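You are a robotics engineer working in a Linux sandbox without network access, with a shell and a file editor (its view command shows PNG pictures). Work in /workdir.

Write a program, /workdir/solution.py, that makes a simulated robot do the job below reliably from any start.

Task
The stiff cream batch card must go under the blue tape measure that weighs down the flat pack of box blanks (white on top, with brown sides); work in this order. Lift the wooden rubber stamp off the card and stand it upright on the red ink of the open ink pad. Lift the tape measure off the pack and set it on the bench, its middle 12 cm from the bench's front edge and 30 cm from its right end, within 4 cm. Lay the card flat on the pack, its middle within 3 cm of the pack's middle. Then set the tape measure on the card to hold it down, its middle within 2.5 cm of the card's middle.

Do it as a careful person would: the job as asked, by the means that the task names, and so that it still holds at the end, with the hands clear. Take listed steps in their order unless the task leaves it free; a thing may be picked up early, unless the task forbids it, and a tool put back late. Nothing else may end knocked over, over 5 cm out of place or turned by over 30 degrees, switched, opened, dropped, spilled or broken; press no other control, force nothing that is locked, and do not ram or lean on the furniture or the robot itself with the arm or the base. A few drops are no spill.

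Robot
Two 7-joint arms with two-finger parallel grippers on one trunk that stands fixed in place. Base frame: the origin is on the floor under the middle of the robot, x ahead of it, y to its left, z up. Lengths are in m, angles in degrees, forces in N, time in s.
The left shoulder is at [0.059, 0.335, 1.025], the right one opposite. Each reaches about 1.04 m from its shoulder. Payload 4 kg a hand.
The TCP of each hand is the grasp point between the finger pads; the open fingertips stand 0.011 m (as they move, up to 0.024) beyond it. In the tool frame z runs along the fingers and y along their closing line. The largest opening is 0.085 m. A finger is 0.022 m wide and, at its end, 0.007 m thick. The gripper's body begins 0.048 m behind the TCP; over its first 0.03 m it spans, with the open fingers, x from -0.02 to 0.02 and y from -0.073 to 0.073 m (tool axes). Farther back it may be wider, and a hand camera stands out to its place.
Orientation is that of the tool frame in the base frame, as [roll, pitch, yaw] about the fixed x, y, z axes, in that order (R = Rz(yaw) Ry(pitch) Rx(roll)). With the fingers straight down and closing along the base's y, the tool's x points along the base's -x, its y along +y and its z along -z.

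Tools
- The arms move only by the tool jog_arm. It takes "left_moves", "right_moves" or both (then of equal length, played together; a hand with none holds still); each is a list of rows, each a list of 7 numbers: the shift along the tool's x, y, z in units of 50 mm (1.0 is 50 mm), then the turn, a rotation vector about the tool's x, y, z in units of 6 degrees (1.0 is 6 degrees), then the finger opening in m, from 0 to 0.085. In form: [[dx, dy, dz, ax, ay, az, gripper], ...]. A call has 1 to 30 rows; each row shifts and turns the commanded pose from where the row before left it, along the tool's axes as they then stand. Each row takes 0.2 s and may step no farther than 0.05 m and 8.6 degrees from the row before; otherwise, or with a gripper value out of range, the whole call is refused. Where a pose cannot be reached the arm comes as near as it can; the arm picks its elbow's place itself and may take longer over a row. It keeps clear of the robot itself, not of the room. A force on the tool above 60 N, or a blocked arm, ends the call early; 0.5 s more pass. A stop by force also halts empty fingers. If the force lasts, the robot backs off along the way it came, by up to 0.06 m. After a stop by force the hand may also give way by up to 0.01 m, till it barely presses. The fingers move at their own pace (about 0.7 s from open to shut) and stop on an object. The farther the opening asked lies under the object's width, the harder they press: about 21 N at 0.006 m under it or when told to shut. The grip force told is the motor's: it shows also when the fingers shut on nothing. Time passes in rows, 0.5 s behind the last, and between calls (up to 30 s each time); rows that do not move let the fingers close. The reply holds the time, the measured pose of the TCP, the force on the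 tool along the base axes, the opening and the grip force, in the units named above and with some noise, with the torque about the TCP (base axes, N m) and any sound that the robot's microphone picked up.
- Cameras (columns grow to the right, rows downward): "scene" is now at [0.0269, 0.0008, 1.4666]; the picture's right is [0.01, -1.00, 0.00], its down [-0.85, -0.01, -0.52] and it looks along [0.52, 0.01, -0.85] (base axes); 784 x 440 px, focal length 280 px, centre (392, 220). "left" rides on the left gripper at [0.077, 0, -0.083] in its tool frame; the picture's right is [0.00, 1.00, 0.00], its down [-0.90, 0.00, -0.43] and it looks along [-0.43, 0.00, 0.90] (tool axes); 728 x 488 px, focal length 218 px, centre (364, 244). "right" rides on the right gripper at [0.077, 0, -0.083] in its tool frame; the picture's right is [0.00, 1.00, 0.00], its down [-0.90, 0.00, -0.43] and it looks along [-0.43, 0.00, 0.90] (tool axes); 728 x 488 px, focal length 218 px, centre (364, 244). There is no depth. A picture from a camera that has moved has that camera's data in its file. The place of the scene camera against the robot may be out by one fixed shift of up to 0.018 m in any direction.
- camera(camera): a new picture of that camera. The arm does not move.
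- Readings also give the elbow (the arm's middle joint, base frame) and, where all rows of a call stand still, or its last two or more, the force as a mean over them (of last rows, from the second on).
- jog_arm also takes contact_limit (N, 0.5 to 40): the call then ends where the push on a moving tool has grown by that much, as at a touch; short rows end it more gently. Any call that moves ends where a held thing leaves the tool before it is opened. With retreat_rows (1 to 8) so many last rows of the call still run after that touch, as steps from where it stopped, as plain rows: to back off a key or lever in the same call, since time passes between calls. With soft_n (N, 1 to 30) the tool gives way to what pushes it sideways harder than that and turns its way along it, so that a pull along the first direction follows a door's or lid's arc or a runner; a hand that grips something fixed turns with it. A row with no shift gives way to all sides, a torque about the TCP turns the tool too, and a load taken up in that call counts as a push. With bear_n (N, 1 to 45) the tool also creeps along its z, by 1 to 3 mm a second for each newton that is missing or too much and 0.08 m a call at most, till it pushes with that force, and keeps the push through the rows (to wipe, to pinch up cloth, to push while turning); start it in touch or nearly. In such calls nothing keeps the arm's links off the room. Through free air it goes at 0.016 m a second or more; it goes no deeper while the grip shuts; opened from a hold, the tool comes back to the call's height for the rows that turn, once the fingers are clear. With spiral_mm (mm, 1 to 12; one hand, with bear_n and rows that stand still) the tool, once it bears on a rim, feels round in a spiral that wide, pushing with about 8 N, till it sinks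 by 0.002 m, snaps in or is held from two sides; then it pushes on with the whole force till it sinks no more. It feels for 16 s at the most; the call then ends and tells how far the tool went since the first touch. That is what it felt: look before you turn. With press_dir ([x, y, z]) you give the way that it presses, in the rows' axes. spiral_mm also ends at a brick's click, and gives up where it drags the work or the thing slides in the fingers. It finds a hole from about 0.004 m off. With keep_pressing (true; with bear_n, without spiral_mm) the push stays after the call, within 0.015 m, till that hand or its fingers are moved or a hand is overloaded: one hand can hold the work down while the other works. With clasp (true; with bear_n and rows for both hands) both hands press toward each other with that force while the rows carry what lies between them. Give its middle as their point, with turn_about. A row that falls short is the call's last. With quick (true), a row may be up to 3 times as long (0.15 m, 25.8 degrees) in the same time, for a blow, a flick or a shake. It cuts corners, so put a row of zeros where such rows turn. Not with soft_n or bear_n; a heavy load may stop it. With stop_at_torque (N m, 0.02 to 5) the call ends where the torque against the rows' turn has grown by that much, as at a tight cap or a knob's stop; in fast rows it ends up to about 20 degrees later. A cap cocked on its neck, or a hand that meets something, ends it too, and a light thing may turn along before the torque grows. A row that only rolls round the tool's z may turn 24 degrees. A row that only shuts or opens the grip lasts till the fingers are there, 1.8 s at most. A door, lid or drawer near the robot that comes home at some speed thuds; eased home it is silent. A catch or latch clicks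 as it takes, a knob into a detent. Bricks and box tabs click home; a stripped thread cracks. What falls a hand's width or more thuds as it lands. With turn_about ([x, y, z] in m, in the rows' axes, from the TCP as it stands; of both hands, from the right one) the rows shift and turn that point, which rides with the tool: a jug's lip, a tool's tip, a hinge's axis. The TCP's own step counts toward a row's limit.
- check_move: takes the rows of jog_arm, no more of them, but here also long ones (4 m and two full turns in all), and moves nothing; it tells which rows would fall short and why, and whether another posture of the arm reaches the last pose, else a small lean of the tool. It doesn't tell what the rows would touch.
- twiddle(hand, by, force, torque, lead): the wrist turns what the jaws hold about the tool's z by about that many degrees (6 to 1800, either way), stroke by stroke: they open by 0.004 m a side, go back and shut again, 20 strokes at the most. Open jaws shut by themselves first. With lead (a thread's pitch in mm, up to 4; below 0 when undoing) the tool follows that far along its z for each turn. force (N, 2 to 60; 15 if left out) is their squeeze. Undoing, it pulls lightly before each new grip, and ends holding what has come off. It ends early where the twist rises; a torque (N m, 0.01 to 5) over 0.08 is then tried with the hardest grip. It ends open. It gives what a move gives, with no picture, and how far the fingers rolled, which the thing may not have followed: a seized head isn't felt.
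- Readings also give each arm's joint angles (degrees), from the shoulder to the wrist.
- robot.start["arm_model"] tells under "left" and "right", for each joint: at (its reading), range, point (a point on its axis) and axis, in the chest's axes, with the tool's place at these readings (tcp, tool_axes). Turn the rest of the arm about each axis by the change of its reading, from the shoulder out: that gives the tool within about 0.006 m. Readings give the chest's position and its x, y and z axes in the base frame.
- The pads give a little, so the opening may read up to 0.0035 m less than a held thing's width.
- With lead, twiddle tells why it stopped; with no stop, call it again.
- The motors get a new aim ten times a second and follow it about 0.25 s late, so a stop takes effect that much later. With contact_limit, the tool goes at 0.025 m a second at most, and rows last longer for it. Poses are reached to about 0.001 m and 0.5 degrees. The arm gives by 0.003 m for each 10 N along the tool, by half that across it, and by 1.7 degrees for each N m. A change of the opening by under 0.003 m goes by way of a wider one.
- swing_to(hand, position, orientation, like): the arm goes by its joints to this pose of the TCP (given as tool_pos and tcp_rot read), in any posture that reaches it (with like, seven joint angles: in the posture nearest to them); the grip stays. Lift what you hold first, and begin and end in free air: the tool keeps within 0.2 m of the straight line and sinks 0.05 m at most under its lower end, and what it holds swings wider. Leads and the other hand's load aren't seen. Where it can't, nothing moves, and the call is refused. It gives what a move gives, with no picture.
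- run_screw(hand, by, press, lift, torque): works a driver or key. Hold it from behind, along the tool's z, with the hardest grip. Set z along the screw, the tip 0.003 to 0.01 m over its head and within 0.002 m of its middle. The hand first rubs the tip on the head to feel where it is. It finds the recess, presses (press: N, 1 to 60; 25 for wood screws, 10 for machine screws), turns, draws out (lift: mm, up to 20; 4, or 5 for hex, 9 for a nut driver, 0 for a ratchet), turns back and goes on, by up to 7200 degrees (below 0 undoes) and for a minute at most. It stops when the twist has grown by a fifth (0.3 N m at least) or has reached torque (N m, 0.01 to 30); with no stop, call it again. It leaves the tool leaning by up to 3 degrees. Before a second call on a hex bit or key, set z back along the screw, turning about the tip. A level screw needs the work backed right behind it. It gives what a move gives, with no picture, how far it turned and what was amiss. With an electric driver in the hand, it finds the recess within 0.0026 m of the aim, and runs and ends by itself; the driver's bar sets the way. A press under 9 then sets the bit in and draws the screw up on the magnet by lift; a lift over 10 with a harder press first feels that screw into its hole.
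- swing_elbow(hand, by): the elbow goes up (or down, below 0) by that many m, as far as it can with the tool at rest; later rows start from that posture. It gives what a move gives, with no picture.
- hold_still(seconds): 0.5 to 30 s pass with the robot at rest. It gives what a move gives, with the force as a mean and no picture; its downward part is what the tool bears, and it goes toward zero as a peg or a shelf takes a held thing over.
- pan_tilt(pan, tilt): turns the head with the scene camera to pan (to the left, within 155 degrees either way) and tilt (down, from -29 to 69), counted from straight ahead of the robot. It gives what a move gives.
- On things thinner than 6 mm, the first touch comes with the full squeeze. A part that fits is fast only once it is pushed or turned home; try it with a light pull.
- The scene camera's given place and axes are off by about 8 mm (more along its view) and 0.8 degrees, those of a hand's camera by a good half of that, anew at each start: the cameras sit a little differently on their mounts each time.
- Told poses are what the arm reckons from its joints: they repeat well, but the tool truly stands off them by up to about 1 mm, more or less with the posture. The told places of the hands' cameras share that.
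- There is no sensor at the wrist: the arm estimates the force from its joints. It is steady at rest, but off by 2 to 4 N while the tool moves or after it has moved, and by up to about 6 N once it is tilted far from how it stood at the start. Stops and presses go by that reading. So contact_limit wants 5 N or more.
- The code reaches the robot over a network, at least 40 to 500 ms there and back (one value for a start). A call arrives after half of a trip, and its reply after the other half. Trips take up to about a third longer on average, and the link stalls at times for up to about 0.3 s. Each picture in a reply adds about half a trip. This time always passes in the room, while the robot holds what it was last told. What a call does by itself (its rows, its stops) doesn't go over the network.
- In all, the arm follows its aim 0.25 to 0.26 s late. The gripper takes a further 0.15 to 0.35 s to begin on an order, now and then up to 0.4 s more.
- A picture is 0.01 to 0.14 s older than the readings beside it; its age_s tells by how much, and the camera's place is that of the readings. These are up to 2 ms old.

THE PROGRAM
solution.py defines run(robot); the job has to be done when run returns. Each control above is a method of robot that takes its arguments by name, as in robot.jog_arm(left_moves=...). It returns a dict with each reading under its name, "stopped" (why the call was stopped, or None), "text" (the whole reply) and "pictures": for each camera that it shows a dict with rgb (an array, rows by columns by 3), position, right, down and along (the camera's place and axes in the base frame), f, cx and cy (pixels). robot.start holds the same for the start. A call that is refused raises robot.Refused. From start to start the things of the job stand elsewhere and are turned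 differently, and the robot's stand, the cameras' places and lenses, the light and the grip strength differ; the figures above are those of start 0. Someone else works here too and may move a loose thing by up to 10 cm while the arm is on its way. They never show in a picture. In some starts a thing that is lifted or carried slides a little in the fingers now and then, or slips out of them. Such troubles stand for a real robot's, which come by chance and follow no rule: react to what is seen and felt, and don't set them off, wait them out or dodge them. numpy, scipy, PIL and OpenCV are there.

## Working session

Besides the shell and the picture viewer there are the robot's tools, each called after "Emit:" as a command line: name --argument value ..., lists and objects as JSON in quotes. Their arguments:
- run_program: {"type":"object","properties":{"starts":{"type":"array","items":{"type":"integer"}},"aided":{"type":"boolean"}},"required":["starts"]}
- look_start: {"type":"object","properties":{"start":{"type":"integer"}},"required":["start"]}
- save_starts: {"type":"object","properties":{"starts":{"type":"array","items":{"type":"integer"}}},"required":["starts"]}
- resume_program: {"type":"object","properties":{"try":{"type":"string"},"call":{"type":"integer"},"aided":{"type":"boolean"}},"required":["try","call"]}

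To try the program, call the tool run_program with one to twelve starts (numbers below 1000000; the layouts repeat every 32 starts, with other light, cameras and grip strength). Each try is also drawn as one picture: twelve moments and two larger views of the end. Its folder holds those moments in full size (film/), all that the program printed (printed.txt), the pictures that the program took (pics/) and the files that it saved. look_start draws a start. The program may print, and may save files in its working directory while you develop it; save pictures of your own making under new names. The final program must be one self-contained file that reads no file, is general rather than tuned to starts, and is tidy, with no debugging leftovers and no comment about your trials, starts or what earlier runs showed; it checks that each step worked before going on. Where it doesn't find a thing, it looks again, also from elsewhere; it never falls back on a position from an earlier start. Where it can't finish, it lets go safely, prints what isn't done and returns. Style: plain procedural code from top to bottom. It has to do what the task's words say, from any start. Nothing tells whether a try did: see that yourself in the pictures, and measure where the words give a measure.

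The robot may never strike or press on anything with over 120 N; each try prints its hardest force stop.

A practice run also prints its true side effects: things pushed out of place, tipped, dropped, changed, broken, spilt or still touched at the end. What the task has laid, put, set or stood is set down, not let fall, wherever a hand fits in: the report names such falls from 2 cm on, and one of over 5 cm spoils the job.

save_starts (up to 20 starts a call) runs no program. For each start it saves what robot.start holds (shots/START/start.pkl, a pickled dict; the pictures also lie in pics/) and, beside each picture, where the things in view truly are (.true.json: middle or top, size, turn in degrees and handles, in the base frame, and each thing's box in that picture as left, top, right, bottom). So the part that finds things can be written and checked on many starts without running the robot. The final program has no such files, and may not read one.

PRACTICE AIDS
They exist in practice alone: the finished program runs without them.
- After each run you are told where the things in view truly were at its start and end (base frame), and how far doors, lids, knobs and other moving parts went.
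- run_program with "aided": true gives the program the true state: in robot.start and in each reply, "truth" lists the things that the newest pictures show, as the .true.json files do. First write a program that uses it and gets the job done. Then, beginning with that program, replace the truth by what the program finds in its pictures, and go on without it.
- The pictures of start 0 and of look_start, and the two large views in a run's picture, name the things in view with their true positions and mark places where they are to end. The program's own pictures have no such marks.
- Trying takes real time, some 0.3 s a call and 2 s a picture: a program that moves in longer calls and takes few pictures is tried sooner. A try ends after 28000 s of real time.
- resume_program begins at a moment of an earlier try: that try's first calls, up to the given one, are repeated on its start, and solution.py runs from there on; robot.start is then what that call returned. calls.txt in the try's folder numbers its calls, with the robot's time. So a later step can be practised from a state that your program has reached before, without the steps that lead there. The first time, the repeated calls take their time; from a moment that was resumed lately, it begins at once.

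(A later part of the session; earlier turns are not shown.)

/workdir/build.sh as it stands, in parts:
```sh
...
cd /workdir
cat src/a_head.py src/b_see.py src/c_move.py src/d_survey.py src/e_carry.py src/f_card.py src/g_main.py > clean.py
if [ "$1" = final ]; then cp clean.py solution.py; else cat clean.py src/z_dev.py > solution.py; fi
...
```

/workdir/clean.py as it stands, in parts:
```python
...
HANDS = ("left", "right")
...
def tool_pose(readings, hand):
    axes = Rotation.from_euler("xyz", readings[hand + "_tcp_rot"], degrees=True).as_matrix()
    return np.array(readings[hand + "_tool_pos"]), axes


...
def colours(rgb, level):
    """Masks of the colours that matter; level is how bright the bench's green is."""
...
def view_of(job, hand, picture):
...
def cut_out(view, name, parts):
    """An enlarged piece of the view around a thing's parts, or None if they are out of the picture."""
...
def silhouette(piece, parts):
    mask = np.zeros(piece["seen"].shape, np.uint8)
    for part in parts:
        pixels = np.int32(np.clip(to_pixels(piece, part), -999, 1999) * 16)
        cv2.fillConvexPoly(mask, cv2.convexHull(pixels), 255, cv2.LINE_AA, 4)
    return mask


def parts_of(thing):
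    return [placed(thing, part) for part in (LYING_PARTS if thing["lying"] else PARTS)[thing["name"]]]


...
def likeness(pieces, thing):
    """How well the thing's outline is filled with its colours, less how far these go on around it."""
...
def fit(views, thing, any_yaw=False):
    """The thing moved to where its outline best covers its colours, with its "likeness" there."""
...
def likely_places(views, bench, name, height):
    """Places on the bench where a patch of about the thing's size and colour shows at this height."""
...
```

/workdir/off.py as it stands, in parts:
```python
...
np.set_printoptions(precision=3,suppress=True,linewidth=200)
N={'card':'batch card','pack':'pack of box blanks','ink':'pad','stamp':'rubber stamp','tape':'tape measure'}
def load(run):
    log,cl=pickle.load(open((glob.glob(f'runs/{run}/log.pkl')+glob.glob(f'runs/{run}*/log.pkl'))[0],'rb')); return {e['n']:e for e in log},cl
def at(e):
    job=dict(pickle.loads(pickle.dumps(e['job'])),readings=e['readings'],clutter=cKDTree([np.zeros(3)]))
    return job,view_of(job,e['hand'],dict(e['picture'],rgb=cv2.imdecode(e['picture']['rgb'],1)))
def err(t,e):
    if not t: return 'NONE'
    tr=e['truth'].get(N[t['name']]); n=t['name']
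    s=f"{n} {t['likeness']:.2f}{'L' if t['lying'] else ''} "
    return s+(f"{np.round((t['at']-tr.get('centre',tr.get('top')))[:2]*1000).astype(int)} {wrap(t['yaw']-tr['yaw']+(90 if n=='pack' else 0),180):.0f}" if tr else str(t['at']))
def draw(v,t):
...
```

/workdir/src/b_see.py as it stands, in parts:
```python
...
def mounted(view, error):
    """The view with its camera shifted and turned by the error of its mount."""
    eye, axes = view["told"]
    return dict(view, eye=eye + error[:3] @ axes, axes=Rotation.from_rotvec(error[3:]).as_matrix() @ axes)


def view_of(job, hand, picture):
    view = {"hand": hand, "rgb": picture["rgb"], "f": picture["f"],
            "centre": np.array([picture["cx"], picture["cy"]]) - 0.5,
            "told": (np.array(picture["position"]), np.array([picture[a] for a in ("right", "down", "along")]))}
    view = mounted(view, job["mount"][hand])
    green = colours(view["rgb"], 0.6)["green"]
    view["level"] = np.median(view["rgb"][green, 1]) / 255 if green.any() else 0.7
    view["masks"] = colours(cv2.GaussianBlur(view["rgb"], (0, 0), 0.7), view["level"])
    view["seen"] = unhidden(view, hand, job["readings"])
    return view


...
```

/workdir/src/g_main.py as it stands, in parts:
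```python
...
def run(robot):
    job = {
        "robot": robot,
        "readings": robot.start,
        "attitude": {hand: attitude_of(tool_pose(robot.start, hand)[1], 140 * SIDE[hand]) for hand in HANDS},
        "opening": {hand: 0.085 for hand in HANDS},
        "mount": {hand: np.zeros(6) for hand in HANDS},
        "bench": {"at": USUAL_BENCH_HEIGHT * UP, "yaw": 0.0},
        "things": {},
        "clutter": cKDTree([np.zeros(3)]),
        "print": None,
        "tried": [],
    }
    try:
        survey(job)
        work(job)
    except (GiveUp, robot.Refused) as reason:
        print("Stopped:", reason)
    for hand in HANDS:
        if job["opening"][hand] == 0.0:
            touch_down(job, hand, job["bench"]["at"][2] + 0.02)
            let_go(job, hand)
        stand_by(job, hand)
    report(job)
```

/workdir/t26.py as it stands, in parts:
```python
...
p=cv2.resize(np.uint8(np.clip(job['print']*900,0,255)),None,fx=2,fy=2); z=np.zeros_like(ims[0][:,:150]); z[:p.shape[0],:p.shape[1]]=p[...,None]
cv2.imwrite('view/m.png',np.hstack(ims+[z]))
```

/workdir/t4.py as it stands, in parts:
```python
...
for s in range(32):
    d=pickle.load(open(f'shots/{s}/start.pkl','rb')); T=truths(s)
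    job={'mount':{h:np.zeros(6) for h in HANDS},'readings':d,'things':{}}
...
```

```bash
cd /workdir && cat > t30.py <<'E'
from off import *
log,_=load(sys.argv[1]); ns=list(map(int,sys.argv[2:])); ims=[]
last=[e for e in log.values() if e['n']>max(ns)][0]
job,_=at(last)
tr=last['truth']['tape measure']; print(tr)
t={'name':'tape','at':np.array([*tr['centre'][:2],job['bench']['at'][2]+0.04]),'yaw':90.,'lying':False}
views=[]
for n in ns:
    e=log[n]; j=dict(job,readings=e['readings']); v=view_of(j,e['hand'],dict(e['picture'],rgb=cv2.imdecode(e['picture']['rgb'],1))); views.append(v)
    f=fit([v],t); print(n,v['hand'],round(v['level'],2),err(f,e),round(likeness([p for p in [cut_out(v,'tape',parts_of(t))] if p],t),2))
    ims.append(draw(v,t))
print(err(fit(views,t),last))
print(likely_places(views,job['bench'],'tape',0.04+0.047))
while len(ims)%2: ims.append(np.zeros_like(ims[0]))
cv2.imwrite('view/m.png',np.vstack([np.hstack(ims[i:i+2]) for i in range(0,len(ims),2)]))
E
python t30.py 029_start106 3 4 7 9 11 14 16 18
```

```text
{'name': 'tape measure', 'centre': [0.65, 0.16, 0.853], 'size': [0.072, 0.032, 0.067], 'yaw': -90.0, 'tilt': 1, 'foot_top_z': [0.82, 0.887]}
3 left 0.65 tape -0.03 [-10  -7] 38 0.0
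4 right 0.67 tape 0.70 [ 0 -6] -5 0.58
7 left 0.68 tape 0.00 [ -8 -35] -12 0.0
9 left 0.72 tape 0.00 [ 1 -5] 3 0.0
11 left 0.7 tape 0.00 [  2 -10] 7 0.0
14 right 0.71 tape 0.00 [0 0] 0 0.0
16 right 0.7 tape 0.00 [  0 -25] 0 0.0
18 right 0.65 tape 0.80 [  0 -12] -7 0.51
tape 0.09 [ 0 -8] -5
[array([0.65 , 0.14 , 0.866]), array([0.895, 0.654, 0.866]), array([ 1.008, -0.107,  0.866]), array([ 0.77 , -0.365,  0.866]), array([ 0.783, -0.225,  0.866]), array([0.952, 0.337, 0.866]), array([ 0.924, -0.559,  0.866]), array([ 0.733, -0.533,  0.866])]
```

View /workdir/view/m.png

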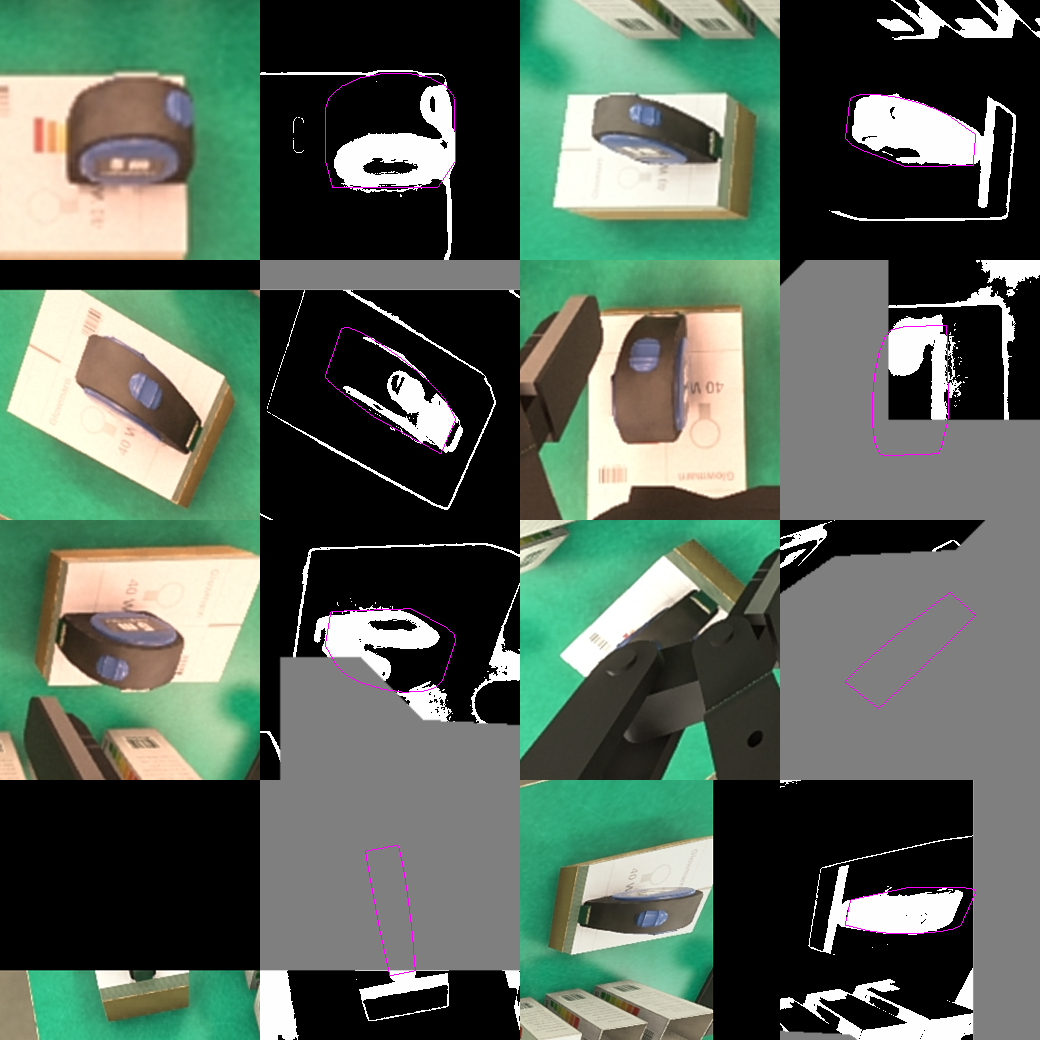

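```bash
cd /workdir && ls -d runs/*/ | wc -l; ls runs/*/log.pkl | wc -l; du -sh runs; nproc; python - <<'E'
import cv2,numpy as np
p='runs/028_start106/pics/'
ims=[cv2.imread(p+n+'.png') for n in ['005_left','006_right']]
import glob
for r in ('028_start100','028_start103'):
    fs=sorted(glob.glob(f'runs/{r}/pics/*_left.png'))[1:2]+sorted(glob.glob(f'runs/{r}/pics/*_right.png'))[1:2]
    ims+=[cv2.imread(f) for f in fs]
ims=[np.uint8(255*(i[230:]/255.)**0.7) for i in ims]
cv2.imwrite('view/m.png',np.vstack([np.hstack(ims[i:i+2]) for i in range(0,6,2)]))
E
```

```text
99
82
5.9G	runs
2
```

View /workdir/view/m.png

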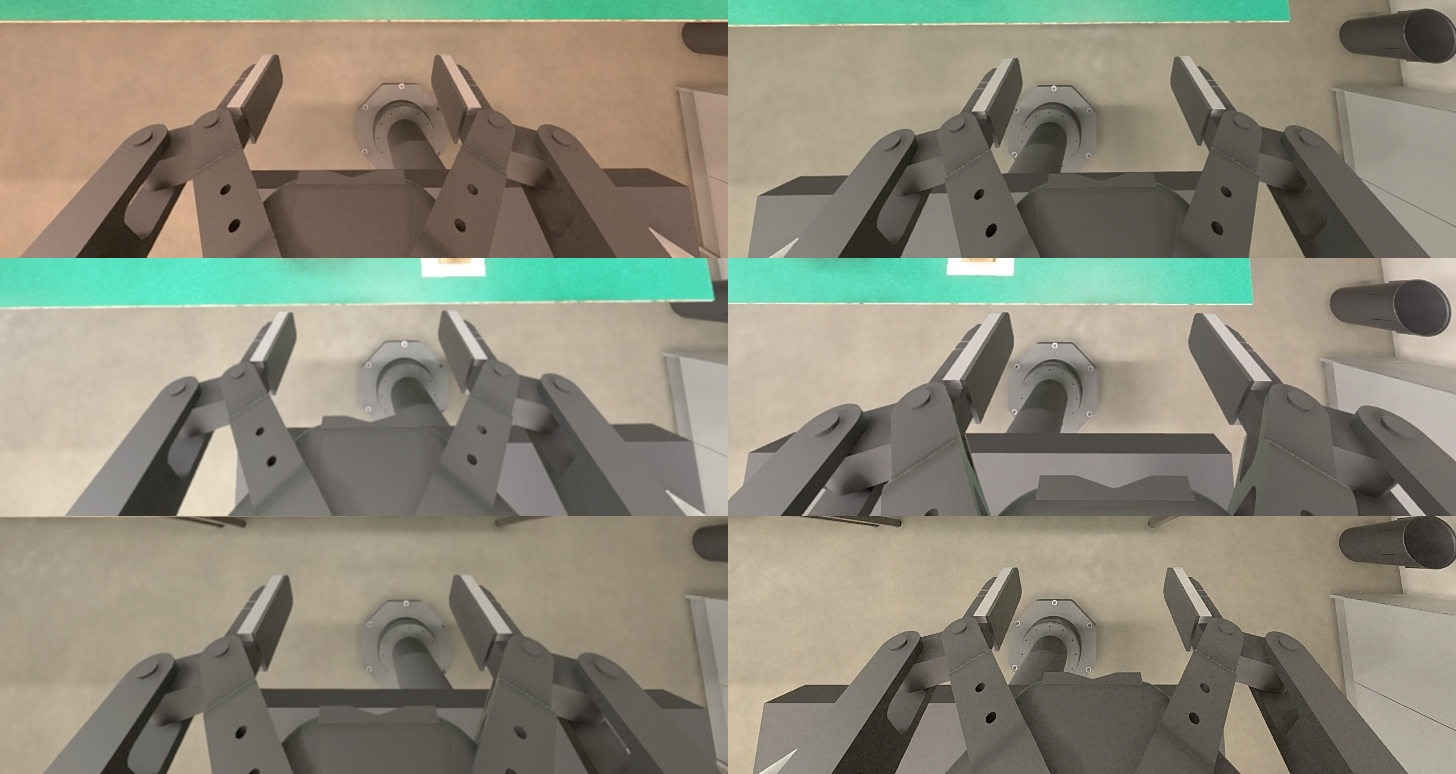

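```bash
cd /workdir && cat > t31.py <<'E'
from off import *
import os
rows=[]; seen=set()
for p in sorted(glob.glob('runs/*/log.pkl'),reverse=True):
    run=p.split('/')[1]; st=run.split('start')[1].split('_')[0]
    if st in seen: continue
    try: log,_=load(run)
    except Exception as x: continue
    es=list(log.values())
    if len(es)<9 or es[0]['n']>6 or 'tape measure' not in es[8]['truth'] or 'mount' not in es[8]['job']: continue
    seen.add(st)
    job0=es[8]['job']; tr=es[8]['truth']
    for hand in HANDS:
        g=[];case=[];card=[];gr=[]
        for k,e in enumerate(es):
            if e['hand']!=hand: continue
            rgb=cv2.imdecode(e['picture']['rgb'],1)
            px=rgb[-40:,364-110:364+110].reshape(-1,3).astype(float)
            g.append(np.median(px/np.maximum(px[:,1:2],1),0).tolist()+[np.median(px[:,1])])
            if k<8:
                j=dict(job0,readings=e['readings']); v=view_of(j,hand,dict(e['picture'],rgb=rgb))
                t={'name':'tape','at':np.array([*tr['tape measure']['centre'][:2],0.82]),'yaw':90.,'lying':False}
                m=cv2.erode(silhouette(v,parts_of(t)),np.ones((5,5)))>200; m&=v['seen']>0.5; m&=~v['masks']['blue']
                case+=list(rgb[m].astype(float))
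                gr+=list(rgb[v['masks']['green']][::50].astype(float))
                t={'name':'card','at':np.array([*tr['batch card']['centre'][:2],0.78]),'yaw':90.,'lying':False}
                m=cv2.erode(silhouette(v,parts_of(t)),np.ones((5,5)))>200; m&=v['seen']>0.5
                card+=list(rgb[m].astype(float))
        g=np.array(g); case=np.array(case)
        c=np.median(case/np.maximum(case[:,1:2],1),0)
        rows.append((int(st),hand,*np.median(g[:4],0)[[0,2,3]],*np.percentile(g[:,0],[5,95]),*np.percentile(g[:,2],[5,95]),c[0],c[2],np.median(case[:,1]),*np.percentile(card,70,axis=0),*np.median(gr,0)))
pickle.dump(rows,open('cast.pkl','wb'))
rows.sort(key=lambda r:-r[2]/r[3])
for r in rows[:10]+rows[len(rows)//2-2:len(rows)//2+2]+rows[-8:]: print(r[0],r[1][0],'palm %.2f %.2f %3.0f  r %.2f-%.2f b %.2f-%.2f | case %.2f %.2f %3.0f | card %3.0f %3.0f %3.0f | green %3.0f %3.0f %3.0f'%r[2:])
a=np.array([r[2:] for r in rows]); print(len(a),'case std',a[:,7].std(),a[:,8].std(),'balanced',(a[:,7]/a[:,0]).mean(),(a[:,7]/a[:,0]).std(),(a[:,8]/a[:,1]).mean(),(a[:,8]/a[:,1]).std(),'palm',a[:,0].mean(),a[:,0].std(),a[:,1].mean(),a[:,1].std())
E
time python t31.py
```

```text
106 l palm 1.31 0.80  54  r 1.27-1.33 b 0.75-0.85 | case 1.30 0.82 107 | card 255 244 209 | green  58 175 117
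54 l palm 1.13 0.83  60  r 0.98-1.14 b 0.74-0.84 | case 1.15 0.83 115 | card 255 252 238 | green  63 200 141
54 r palm 1.10 0.85  60  r 1.07-1.12 b 0.83-0.89 | case 1.11 0.85  90 | card 254 248 228 | green  64 190 138
87 r palm 1.14 0.88  53  r 1.11-1.15 b 0.84-0.94 | case 1.15 0.89  78 | card 255 249 228 | green  54 167 123
79 r palm 1.08 0.84  54  r 0.98-1.10 b 0.79-0.89 | case 1.08 0.85  72 | card 242 231 212 | green  61 185 134
43 r palm 1.09 0.86  64  r 1.07-1.11 b 0.85-0.90 | case 1.10 0.87  96 | card 255 255 248 | green  66 204 148
72 l palm 1.09 0.87  57  r 0.88-1.11 b 0.74-0.88 | case 1.13 0.88 105 | card 255 247 228 | green  51 189 138
38 r palm 1.11 0.89  42  r 1.03-1.15 b 0.83-0.93 | case 1.13 0.90  69 | card 219 210 204 | green  50 160 120
66 l palm 1.13 0.90  64  r 1.03-1.14 b 0.84-0.91 | case 1.16 0.91 111 | card 255 243 232 | green  55 184 138
49 l palm 1.07 0.86  70  r 0.96-1.12 b 0.73-0.87 | case 1.13 0.84 113 | card 250 238 220 | green  52 189 134
13 l palm 1.07 0.94  75  r 1.01-1.09 b 0.85-0.95 | case 1.10 0.92 123 | card 255 254 249 | green  57 192 146
77 r palm 1.03 0.91  46  r 1.00-1.04 b 0.86-0.97 | case 1.03 0.89  52 | card 219 212 191 | green  44 139 105
88 r palm 1.01 0.89  54  r 0.96-1.03 b 0.86-0.92 | case 1.03 0.88  81 | card 254 254 252 | green  61 203 151
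67 r palm 1.02 0.90  56  r 0.96-1.05 b 0.84-0.94 | case 1.05 0.90  85 | card 244 243 230 | green  50 175 130
71 l palm 0.99 0.97  54  r 0.87-1.00 b 0.85-0.98 | case 1.02 0.95  98 | card 243 250 242 | green  42 170 133
42 r palm 0.99 0.97  60  r 0.90-1.01 b 0.90-1.01 | case 1.02 0.96  77 | card 233 236 238 | green  52 182 146
2 r palm 0.98 0.96  66  r 0.97-1.00 b 0.94-0.98 | case 0.99 0.96  98 | card 254 254 252 | green  52 190 149
69 l palm 0.99 0.97  91  r 0.44-1.03 b 0.82-0.98 | case 1.02 0.96 108 | card 250 254 254 | green  54 195 156
75 l palm 1.01 1.00  54  r 0.92-1.02 b 0.93-1.00 | case 1.04 1.00 106 | card 250 250 249 | green  45 180 146
42 l palm 0.96 0.96  60  r 0.78-0.97 b 0.83-0.97 | case 1.00 0.94 103 | card 230 240 236 | green  46 185 144
7 l palm 0.98 0.99  65  r 0.96-0.99 b 0.94-1.01 | case 1.02 0.99 118 | card 240 241 244 | green  50 198 164
63 r palm 0.98 1.00  49  r 0.89-0.99 b 0.94-1.05 | case 0.99 0.99  66 | card 245 247 238 | green  43 170 139
116 case std 0.04321665590911647 0.03221257534302772 balanced 1.0208514207452588 0.011573642288296278 0.9979826523269398 0.011441597783955426 palm 1.0432067482633154 0.04373338916271144 0.9102595842649948 0.035808298453573695
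real	0m47.863s
user	0m46.338s
sys	0m1.875s
```

Emit:
save_starts --starts '[200,201,202,203,204,205,206,207,208,209,210,211,212,213,214,215,216,217,218,219]'

```text
shots/200: start.pkl, pics/000_scene.true.json, pics/000_right.true.json, pics/000_left.true.json
shots/201: start.pkl, pics/000_scene.true.json, pics/000_right.true.json, pics/000_left.true.json
shots/202: start.pkl, pics/000_scene.true.json, pics/000_right.true.json, pics/000_left.true.json
shots/203: start.pkl, pics/000_scene.true.json, pics/000_right.true.json, pics/000_left.true.json
shots/204: start.pkl, pics/000_scene.true.json, pics/000_right.true.json, pics/000_left.true.json
shots/205: start.pkl, pics/000_scene.true.json, pics/000_right.true.json, pics/000_left.true.json
shots/206: start.pkl, pics/000_scene.true.json, pics/000_right.true.json, pics/000_left.true.json
shots/207: start.pkl, pics/000_scene.true.json, pics/000_right.true.json, pics/000_left.true.json
shots/208: start.pkl, pics/000_scene.true.json, pics/000_right.true.json, pics/000_left.true.json
shots/209: start.pkl, pics/000_scene.true.json, pics/000_right.true.json, pics/000_left.true.json
shots/210: start.pkl, pics/000_scene.true.json, pics/000_right.true.json, pics/000_left.true.json
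shots/211: start.pkl, pics/000_scene.true.json, pics/000_right.true.json, pics/000_left.true.json
shots/212: start.pkl, pics/000_scene.true.json, pics/000_right.true.json, pics/000_left.true.json
shots/213: start.pkl, pics/000_scene.true.json, pics/000_right.true.json, pics/000_left.true.json
shots/214: start.pkl, pics/000_scene.true.json, pics/000_right.true.json, pics/000_left.true.json
shots/215: start.pkl, pics/000_scene.true.json, pics/000_right.true.json, pics/000_left.true.json
shots/216: start.pkl, pics/000_scene.true.json, pics/000_right.true.json, pics/000_left.true.json
shots/217: start.pkl, pics/000_scene.true.json, pics/000_right.true.json, pics/000_left.true.json
shots/218: start.pkl, pics/000_scene.true.json, pics/000_right.true.json, pics/000_left.true.json
shots/219: start.pkl, pics/000_scene.true.json, pics/000_right.true.json, pics/000_left.true.json
```

```bash
cd /workdir; ls shots | wc -l; ls shots/200 shots/200/pics; df -h . | tail -1
```

```text
52
shots/200:
pics
start.pkl

shots/200/pics:
000_left.json
000_left.png
000_left.true.json
000_right.json
000_right.png
000_right.true.json
000_scene.json
000_scene.png
000_scene.true.json
/dev/vda        252G  7.6G   74G  10% /
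```

Emit:
save_starts --starts '[220,221,222,223,224,225,226,227,228,229,230,231,232,233,234,235,236,237,238,239]'

```text
shots/220: start.pkl, pics/000_scene.true.json, pics/000_right.true.json, pics/000_left.true.json
shots/221: start.pkl, pics/000_scene.true.json, pics/000_right.true.json, pics/000_left.true.json
shots/222: start.pkl, pics/000_scene.true.json, pics/000_right.true.json, pics/000_left.true.json
shots/223: start.pkl, pics/000_scene.true.json, pics/000_right.true.json, pics/000_left.true.json
shots/224: start.pkl, pics/000_scene.true.json, pics/000_right.true.json, pics/000_left.true.json
shots/225: start.pkl, pics/000_scene.true.json, pics/000_right.true.json, pics/000_left.true.json
shots/226: start.pkl, pics/000_scene.true.json, pics/000_right.true.json, pics/000_left.true.json
shots/227: start.pkl, pics/000_scene.true.json, pics/000_right.true.json, pics/000_left.true.json
shots/228: start.pkl, pics/000_scene.true.json, pics/000_right.true.json, pics/000_left.true.json
shots/229: start.pkl, pics/000_scene.true.json, pics/000_right.true.json, pics/000_left.true.json
shots/230: start.pkl, pics/000_scene.true.json, pics/000_right.true.json, pics/000_left.true.json
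shots/231: start.pkl, pics/000_scene.true.json, pics/000_right.true.json, pics/000_left.true.json
shots/232: start.pkl, pics/000_scene.true.json, pics/000_right.true.json, pics/000_left.true.json
shots/233: start.pkl, pics/000_scene.true.json, pics/000_right.true.json, pics/000_left.true.json
shots/234: start.pkl, pics/000_scene.true.json, pics/000_right.true.json, pics/000_left.true.json
shots/235: start.pkl, pics/000_scene.true.json, pics/000_right.true.json, pics/000_left.true.json
shots/236: start.pkl, pics/000_scene.true.json, pics/000_right.true.json, pics/000_left.true.json
shots/237: start.pkl, pics/000_scene.true.json, pics/000_right.true.json, pics/000_left.true.json
shots/238: start.pkl, pics/000_scene.true.json, pics/000_right.true.json, pics/000_left.true.json
shots/239: start.pkl, pics/000_scene.true.json, pics/000_right.true.json, pics/000_left.true.json
```

Emit:
save_starts --starts '[240,241,242,243,244,245,246,247,248,249,250,251,252,253,254,255,256,257,258,259]'

```text
shots/240: start.pkl, pics/000_scene.true.json, pics/000_right.true.json, pics/000_left.true.json
shots/241: start.pkl, pics/000_scene.true.json, pics/000_right.true.json, pics/000_left.true.json
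shots/242: start.pkl, pics/000_scene.true.json, pics/000_right.true.json, pics/000_left.true.json
shots/243: start.pkl, pics/000_scene.true.json, pics/000_right.true.json, pics/000_left.true.json
shots/244: start.pkl, pics/000_scene.true.json, pics/000_right.true.json, pics/000_left.true.json
shots/245: start.pkl, pics/000_scene.true.json, pics/000_right.true.json, pics/000_left.true.json
shots/246: start.pkl, pics/000_scene.true.json, pics/000_right.true.json, pics/000_left.true.json
shots/247: start.pkl, pics/000_scene.true.json, pics/000_right.true.json, pics/000_left.true.json
shots/248: start.pkl, pics/000_scene.true.json, pics/000_right.true.json, pics/000_left.true.json
shots/249: start.pkl, pics/000_scene.true.json, pics/000_right.true.json, pics/000_left.true.json
shots/250: start.pkl, pics/000_scene.true.json, pics/000_right.true.json, pics/000_left.true.json
shots/251: start.pkl, pics/000_scene.true.json, pics/000_right.true.json, pics/000_left.true.json
shots/252: start.pkl, pics/000_scene.true.json, pics/000_right.true.json, pics/000_left.true.json
shots/253: start.pkl, pics/000_scene.true.json, pics/000_right.true.json, pics/000_left.true.json
shots/254: start.pkl, pics/000_scene.true.json, pics/000_right.true.json, pics/000_left.true.json
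shots/255: start.pkl, pics/000_scene.true.json, pics/000_right.true.json, pics/000_left.true.json
shots/256: start.pkl, pics/000_scene.true.json, pics/000_right.true.json, pics/000_left.true.json
shots/257: start.pkl, pics/000_scene.true.json, pics/000_right.true.json, pics/000_left.true.json
shots/258: start.pkl, pics/000_scene.true.json, pics/000_right.true.json, pics/000_left.true.json
shots/259: start.pkl, pics/000_scene.true.json, pics/000_right.true.json, pics/000_left.true.json
```

Emit:
save_starts --starts '[260,261,262,263,264,265,266,267,268,269,270,271,272,273,274,275,276,277,278,279]'

```text
shots/260: start.pkl, pics/000_scene.true.json, pics/000_right.true.json, pics/000_left.true.json
shots/261: start.pkl, pics/000_scene.true.json, pics/000_right.true.json, pics/000_left.true.json
shots/262: start.pkl, pics/000_scene.true.json, pics/000_right.true.json, pics/000_left.true.json
shots/263: start.pkl, pics/000_scene.true.json, pics/000_right.true.json, pics/000_left.true.json
shots/264: start.pkl, pics/000_scene.true.json, pics/000_right.true.json, pics/000_left.true.json
shots/265: start.pkl, pics/000_scene.true.json, pics/000_right.true.json, pics/000_left.true.json
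shots/266: start.pkl, pics/000_scene.true.json, pics/000_right.true.json, pics/000_left.true.json
shots/267: start.pkl, pics/000_scene.true.json, pics/000_right.true.json, pics/000_left.true.json
shots/268: start.pkl, pics/000_scene.true.json, pics/000_right.true.json, pics/000_left.true.json
shots/269: start.pkl, pics/000_scene.true.json, pics/000_right.true.json, pics/000_left.true.json
shots/270: start.pkl, pics/000_scene.true.json, pics/000_right.true.json, pics/000_left.true.json
shots/271: start.pkl, pics/000_scene.true.json, pics/000_right.true.json, pics/000_left.true.json
shots/272: start.pkl, pics/000_scene.true.json, pics/000_right.true.json, pics/000_left.true.json
shots/273: start.pkl, pics/000_scene.true.json, pics/000_right.true.json, pics/000_left.true.json
shots/274: start.pkl, pics/000_scene.true.json, pics/000_right.true.json, pics/000_left.true.json
shots/275: start.pkl, pics/000_scene.true.json, pics/000_right.true.json, pics/000_left.true.json
shots/276: start.pkl, pics/000_scene.true.json, pics/000_right.true.json, pics/000_left.true.json
shots/277: start.pkl, pics/000_scene.true.json, pics/000_right.true.json, pics/000_left.true.json
shots/278: start.pkl, pics/000_scene.true.json, pics/000_right.true.json, pics/000_left.true.json
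shots/279: start.pkl, pics/000_scene.true.json, pics/000_right.true.json, pics/000_left.true.json
```

Emit:
save_starts --starts '[280,281,282,283,284,285,286,287,288,289,290,291,292,293,294,295,296,297,298,299]'

```text
shots/280: start.pkl, pics/000_scene.true.json, pics/000_right.true.json, pics/000_left.true.json
shots/281: start.pkl, pics/000_scene.true.json, pics/000_right.true.json, pics/000_left.true.json
shots/282: start.pkl, pics/000_scene.true.json, pics/000_right.true.json, pics/000_left.true.json
shots/283: start.pkl, pics/000_scene.true.json, pics/000_right.true.json, pics/000_left.true.json
shots/284: start.pkl, pics/000_scene.true.json, pics/000_right.true.json, pics/000_left.true.json
shots/285: start.pkl, pics/000_scene.true.json, pics/000_right.true.json, pics/000_left.true.json
shots/286: start.pkl, pics/000_scene.true.json, pics/000_right.true.json, pics/000_left.true.json
shots/287: start.pkl, pics/000_scene.true.json, pics/000_right.true.json, pics/000_left.true.json
shots/288: start.pkl, pics/000_scene.true.json, pics/000_right.true.json, pics/000_left.true.json
shots/289: start.pkl, pics/000_scene.true.json, pics/000_right.true.json, pics/000_left.true.json
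shots/290: start.pkl, pics/000_scene.true.json, pics/000_right.true.json, pics/000_left.true.json
shots/291: start.pkl, pics/000_scene.true.json, pics/000_right.true.json, pics/000_left.true.json
shots/292: start.pkl, pics/000_scene.true.json, pics/000_right.true.json, pics/000_left.true.json
shots/293: start.pkl, pics/000_scene.true.json, pics/000_right.true.json, pics/000_left.true.json
shots/294: start.pkl, pics/000_scene.true.json, pics/000_right.true.json, pics/000_left.true.json
shots/295: start.pkl, pics/000_scene.true.json, pics/000_right.true.json, pics/000_left.true.json
shots/296: start.pkl, pics/000_scene.true.json, pics/000_right.true.json, pics/000_left.true.json
shots/297: start.pkl, pics/000_scene.true.json, pics/000_right.true.json, pics/000_left.true.json
shots/298: start.pkl, pics/000_scene.true.json, pics/000_right.true.json, pics/000_left.true.json
shots/299: start.pkl, pics/000_scene.true.json, pics/000_right.true.json, pics/000_left.true.json
```

Emit:
save_starts --starts '[300,301,302,303,304,305,306,307,308,309,310,311,312,313,314,315,316,317,318,319]'

```text
shots/300: start.pkl, pics/000_scene.true.json, pics/000_right.true.json, pics/000_left.true.json
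shots/301: start.pkl, pics/000_scene.true.json, pics/000_right.true.json, pics/000_left.true.json
shots/302: start.pkl, pics/000_scene.true.json, pics/000_right.true.json, pics/000_left.true.json
shots/303: start.pkl, pics/000_scene.true.json, pics/000_right.true.json, pics/000_left.true.json
shots/304: start.pkl, pics/000_scene.true.json, pics/000_right.true.json, pics/000_left.true.json
shots/305: start.pkl, pics/000_scene.true.json, pics/000_right.true.json, pics/000_left.true.json
shots/306: start.pkl, pics/000_scene.true.json, pics/000_right.true.json, pics/000_left.true.json
shots/307: start.pkl, pics/000_scene.true.json, pics/000_right.true.json, pics/000_left.true.json
shots/308: start.pkl, pics/000_scene.true.json, pics/000_right.true.json, pics/000_left.true.json
shots/309: start.pkl, pics/000_scene.true.json, pics/000_right.true.json, pics/000_left.true.json
shots/310: start.pkl, pics/000_scene.true.json, pics/000_right.true.json, pics/000_left.true.json
shots/311: start.pkl, pics/000_scene.true.json, pics/000_right.true.json, pics/000_left.true.json
shots/312: start.pkl, pics/000_scene.true.json, pics/000_right.true.json, pics/000_left.true.json
shots/313: start.pkl, pics/000_scene.true.json, pics/000_right.true.json, pics/000_left.true.json
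shots/314: start.pkl, pics/000_scene.true.json, pics/000_right.true.json, pics/000_left.true.json
shots/315: start.pkl, pics/000_scene.true.json, pics/000_right.true.json, pics/000_left.true.json
shots/316: start.pkl, pics/000_scene.true.json, pics/000_right.true.json, pics/000_left.true.json
shots/317: start.pkl, pics/000_scene.true.json, pics/000_right.true.json, pics/000_left.true.json
shots/318: start.pkl, pics/000_scene.true.json, pics/000_right.true.json, pics/000_left.true.json
shots/319: start.pkl, pics/000_scene.true.json, pics/000_right.true.json, pics/000_left.true.json
```

```bash
cd /workdir && cat > t32.py <<'E'
from off import *
import os, json
rows=[]
for d in sorted(glob.glob('shots/*'),key=lambda s:int(s.split('/')[1])):
    s=pickle.load(open(d+'/start.pkl','rb'))
    for hand in HANDS:
        p=s['pictures'][hand]; rgb=p['rgb']
        px=rgb[-40:,364-110:364+110].reshape(-1,3).astype(float)
        gm=colours(rgb,0.6)['green']
        keep=~gm[-40:,364-110:364+110].ravel()
        c=np.median(px[keep]/np.maximum(px[keep,1:2],1),0)
        g=np.median(rgb[gm],0)
        grey=rgb[...,1].astype(np.float32)
        inner=cv2.erode(np.uint8(gm),np.ones((9,9)))>0
        noise=np.median(np.abs(grey-cv2.GaussianBlur(grey,(0,0),1.5))[inner])*1.48
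        gx=np.hypot(cv2.Sobel(grey,cv2.CV_32F,1,0),cv2.Sobel(grey,cv2.CV_32F,0,1)); gs=cv2.GaussianBlur(grey,(0,0),2); g2=np.hypot(cv2.Sobel(gs,cv2.CV_32F,1,0),cv2.Sobel(gs,cv2.CV_32F,0,1))
        sharp=np.percentile(gx,99.5)/np.percentile(g2,99.5)
        tcp,ax=tool_pose(s,hand); eye=(np.array(p['position'])-tcp)@ax; al=np.array(p['along'])@ax
        rows.append((int(d.split('/')[1]),hand,c[0],c[2],np.median(px[keep,1]),keep.mean(),*g,noise,sharp,p['f'],*eye*1000,np.degrees(np.arcsin(-al[0])),np.degrees(np.arcsin(al[1]))))
pickle.dump(rows,open('shots.pkl','wb'))
names='r b palm keep gR gG gB noise sharp f ex ey ez tilt side'.split()
a=np.array([r[2:] for r in rows])
for i,n in enumerate(names):
    o=np.argsort(a[:,i]); f=lambda k:f"{rows[k][0]}{rows[k][1][0]}:{a[k,i]:.2f}"
    print(f"{n:6s} med {np.median(a[:,i]):.2f} sd {a[:,i].std():.2f} | low",*map(f,o[:4]),'| high',*map(f,o[::-1][:4]))
E
python t32.py
```

```text
r      med 1.07 sd 0.04 | low 275r:0.93 280l:0.95 27r:0.96 309r:0.98 | high 234l:1.26 219l:1.18 251r:1.18 249l:1.17
b      med 0.90 sd 0.04 | low 297r:0.80 234l:0.81 306r:0.82 239r:0.83 | high 275r:1.02 236l:1.00 236r:1.00 7l:0.98
palm   med 55.00 sd 11.23 | low 313l:28.00 228r:35.00 292r:36.00 228l:37.00 | high 255l:144.00 214r:90.00 253l:90.00 258l:87.00
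keep   med 1.00 sd 0.01 | low 214r:0.86 25l:0.93 222l:0.94 17r:0.95 | high 0l:1.00 0r:1.00 319l:1.00 1l:1.00
gR     med 55.50 sd 9.15 | low 273l:36.00 245r:37.00 313l:37.00 280l:39.00 | high 7r:80.00 19r:79.00 234l:79.00 207r:79.00
gG     med 179.00 sd 20.33 | low 273l:121.00 313l:126.00 245r:139.00 319l:140.00 | high 203l:233.00 231l:230.00 7r:230.00 205l:229.00
gB     med 134.00 sd 16.01 | low 273l:88.00 313l:94.00 319l:102.00 245r:108.00 | high 205l:188.00 7r:185.00 272r:179.00 250l:179.00
noise  med 2.01 sd 0.51 | low 209r:1.01 201l:1.02 264l:1.03 256l:1.07 | high 289r:3.44 317l:3.35 278r:3.31 202r:3.30
sharp  med 2.24 sd 0.29 | low 268l:1.71 261r:1.74 201l:1.75 26r:1.76 | high 299r:2.95 306r:2.93 28r:2.93 254r:2.92
f      med 218.10 sd 0.00 | low 0l:218.10 0r:218.10 1l:218.10 1r:218.10 | high 319r:218.10 319l:218.10 318r:218.10 318l:218.10
ex     med 76.85 sd 0.77 | low 306r:74.85 280r:75.10 278r:75.10 244r:75.15 | high 258r:78.65 265r:78.61 235r:78.60 8r:78.60
ey     med 0.00 sd 0.82 | low 250r:-2.13 253r:-2.05 205r:-2.00 294r:-2.00 | high 23r:2.10 251r:2.05 228r:1.90 275r:1.90
ez     med -83.53 sd 0.63 | low 316l:-84.70 251l:-84.67 281l:-84.64 205l:-84.50 | high 252r:-79.00 22r:-80.20 291r:-80.83 280l:-81.06
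tilt   med 25.49 sd 0.06 | low 206r:25.28 21l:25.28 288l:25.29 19l:25.34 | high 230l:25.67 12r:25.65 5r:25.62 268r:25.62
side   med 0.00 sd 0.05 | low 249r:-0.15 256l:-0.10 204r:-0.10 204l:-0.10 | high 282l:0.15 15l:0.12 5l:0.12 313l:0.12
```

```bash
cd /workdir && python - <<'E'
import cv2,numpy as np,pickle
from clean import *
ims=[]
for s,h in ((255,'left'),(214,'right'),(313,'left'),(273,'left'),(252,'right'),(234,'left'),(203,'left'),(275,'right'),(222,'left')):
    st=pickle.load(open(f'shots/{s}/start.pkl','rb')); p=st['pictures'][h]
    v=view_of({'mount':{h:np.zeros(6)},'readings':st},h,p)
    im=p['rgb'][:,:,::-1].copy()
    cs,_=cv2.findContours(np.uint8(v['seen']),1,1); cv2.drawContours(im,cs,-1,(255,0,255),1)
    cv2.putText(im,f'{s}{h[0]}',(10,40),0,1.2,(0,255,255),2)
    ims.append(cv2.resize(im,None,fx=0.62,fy=0.62,interpolation=cv2.INTER_AREA))
cv2.imwrite('view/m.png',np.vstack([np.hstack(ims[i:i+3]) for i in range(0,9,3)]))
E
```

```text
(no output)
```

View /workdir/view/m.png

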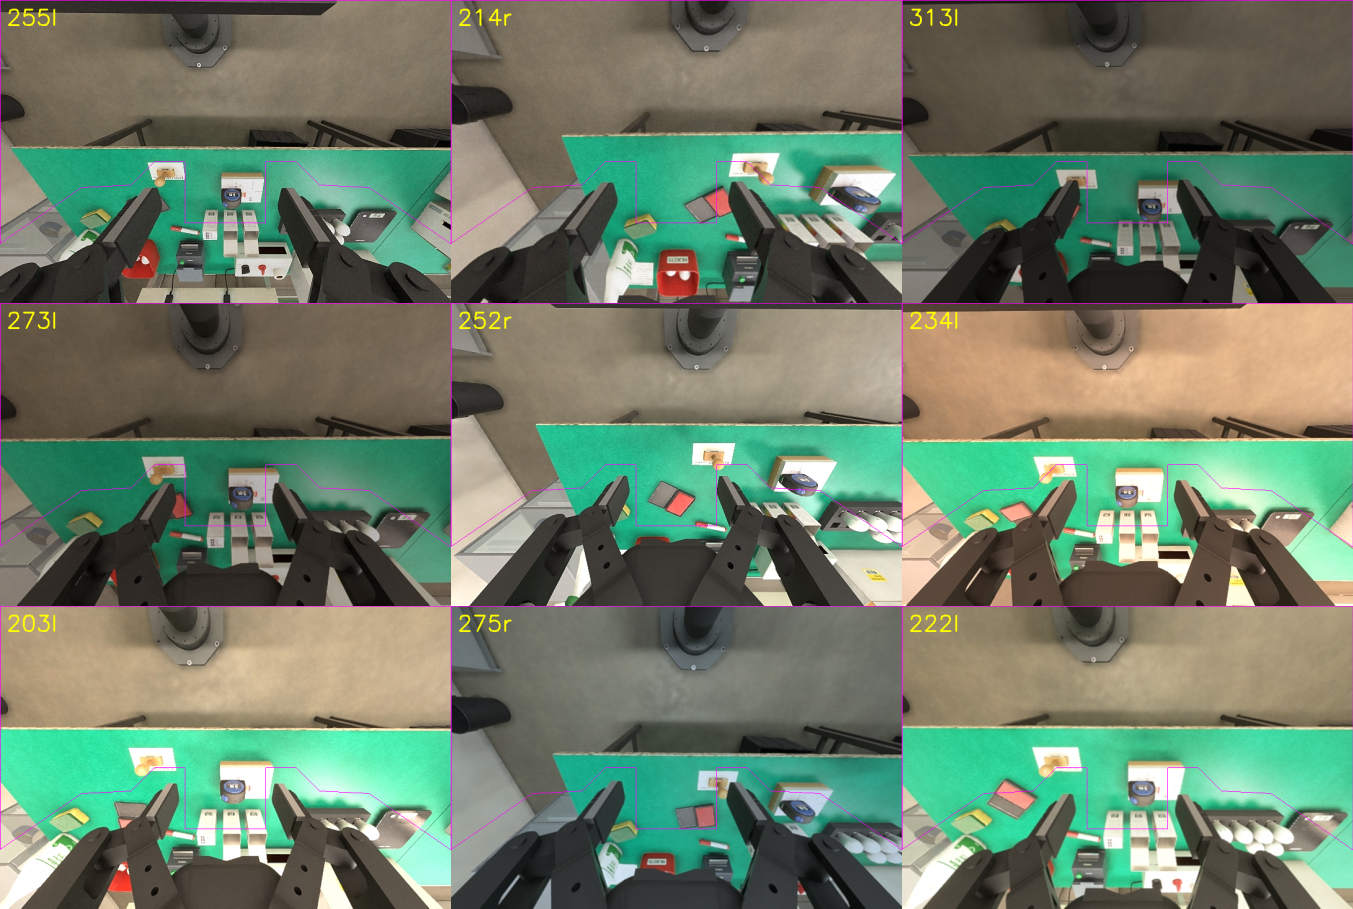

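```bash
cd /workdir && cat > t33.py <<'E'
from off import *
cast={(r[0],r[1]):r for r in pickle.load(open('cast.pkl','rb'))}
def est(rgb,rows,lo,hi):
    px=cv2.GaussianBlur(rgb,(0,0),1.5)[-rows:].reshape(-1,3).astype(float)
    b=px.max(1); a,c=np.percentile(b,[lo,hi]); px=px[(b>=a)&(b<=c)]
    return np.median(px/np.maximum(px[:,1:2],1),0)
ims={}
for (s,h),r in cast.items():
    f=sorted(glob.glob(f'runs/*_start{s}/pics/000_{h}.png'))
    if f: ims[s,h]=cv2.imread(f[-1])[:,:,::-1].copy()
print(len(ims))
for rows,lo,hi in ((40,0,50),(40,20,50),(60,10,40),(60,20,50),(60,30,60),(100,10,40),(100,20,40),(30,25,60)):
    e=np.array([est(i,rows,lo,hi)[[0,2]] for i in ims.values()]); c=np.array([cast[k][9:11] for k in ims])
    q=c/e; print(rows,lo,hi,e.mean(0),q.mean(0),q.std(0),q.min(0),q.max(0))
for s,h in ((255,'left'),(214,'right'),(313,'left'),(273,'left'),(252,'right'),(234,'left'),(203,'left'),(275,'right'),(222,'left')):
    print(s,est(pickle.load(open(f'shots/{s}/start.pkl','rb'))['pictures'][h]['rgb'],60,20,50))
E
python t33.py; grep -n '"rgb"\]' clean.py
```

```text
116
40 0 50 [1.07  0.902] [0.996 1.007] [0.011 0.014] [0.964 0.952] [1.017 1.042]
40 20 50 [1.073 0.908] [0.993 1.001] [0.011 0.013] [0.964 0.952] [1.017 1.031]
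60 10 40 [1.071 0.904] [0.994 1.005] [0.011 0.014] [0.968 0.947] [1.018 1.036]
60 20 50 [1.073 0.908] [0.993 1.001] [0.011 0.013] [0.966 0.947] [1.017 1.028]
60 30 60 [1.072 0.91 ] [0.993 0.998] [0.011 0.013] [0.966 0.946] [1.017 1.027]
100 10 40 [1.072 0.906] [0.994 1.003] [0.011 0.013] [0.966 0.95 ] [1.018 1.036]
100 20 40 [1.072 0.908] [0.993 1.001] [0.011 0.013] [0.968 0.947] [1.017 1.031]
30 25 60 [1.072 0.91 ] [0.993 0.999] [0.011 0.013] [0.965 0.948] [1.017 1.027]
255 [1.065 1.    0.913]
214 [1.064 1.    0.915]
313 [1.074 1.    0.897]
273 [1.122 1.    0.884]
252 [1.054 1.    0.93 ]
234 [1.261 1.    0.81 ]
203 [1.11  1.    0.863]
275 [0.93  1.    1.019]
222 [1.073 1.    0.862]
214:    rows, columns = view["rgb"].shape[:2]
242:    view = {"hand": hand, "rgb": picture["rgb"], "f": picture["f"],
246:    green = colours(view["rgb"], 0.6)["green"]
247:    view["level"] = np.median(view["rgb"][green, 1]) / 255 if green.any() else 0.7
248:    view["masks"] = colours(cv2.GaussianBlur(view["rgb"], (0, 0), 0.7), view["level"])
279:    if span > 600 or np.any(high < 0) or np.any(low > view["rgb"].shape[1::-1]):
284:    rgb = cv2.warpAffine(cv2.GaussianBlur(view["rgb"], (0, 0), 0.5), warp, (260, 260))
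440:    grey = sample(view, view["rgb"].min(2) * view["seen"], points)
```

```bash
cd /workdir && python - <<'E'
import re
p='src/b_see.py'; s=open(p).read()
old=s[s.index('def view_of(job, hand, picture):'):s.index('    view = mounted(view, job["mount"][hand])')]
new='''def colour_cast(rgb):
    """A camera's red, green and blue for the grey gripper, which is the darker half of its picture's foot."""
    foot = cv2.GaussianBlur(rgb, (0, 0), 1.5)[-60:].reshape(-1, 3) + 0.5
    gripper = foot[foot.max(1) <= np.median(foot.max(1))]
    return np.median(gripper / gripper[:, 1:2], axis=0)


def balanced(rgb, cast):
    """The picture with the usual cast instead of its own; what is overexposed stays white."""
    knees = np.minimum(200 * USUAL_CAST / cast, 245)
    curves = [np.interp(np.arange(256), [0, 200, 255], [0, knee, 255]) for knee in knees]
    return cv2.LUT(rgb, np.uint8(np.dstack(curves).round()))


def view_of(job, hand, picture):
    view = {"hand": hand, "rgb": balanced(picture["rgb"], job["cast"][hand]), "grey": picture["rgb"].min(2),
            "f": picture["f"], "centre": np.array([picture["cx"], picture["cy"]]) - 0.5,
            "told": (np.array(picture["position"]), np.array([picture[a] for a in ("right", "down", "along")]))}
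'''
s=s.replace(old,new).replace('view["rgb"].min(2) * view["seen"]','view["grey"] * view["seen"]')
open(p,'w').write(s)
p='src/g_main.py'; s=open(p).read()
s=s.replace('''        "mount": {hand''','''        "cast": {hand: colour_cast(robot.start["pictures"][hand]["rgb"]) for hand in HANDS},
        "mount": {hand''')
open(p,'w').write(s)
E
grep -n -A2 -- '-- pictures' src/*.py
```

```text
src/b_see.py:1:# ---------------------------------------------------------------- pictures
src/b_see.py-2-
src/b_see.py-3-def to_pixels(view, points):
```

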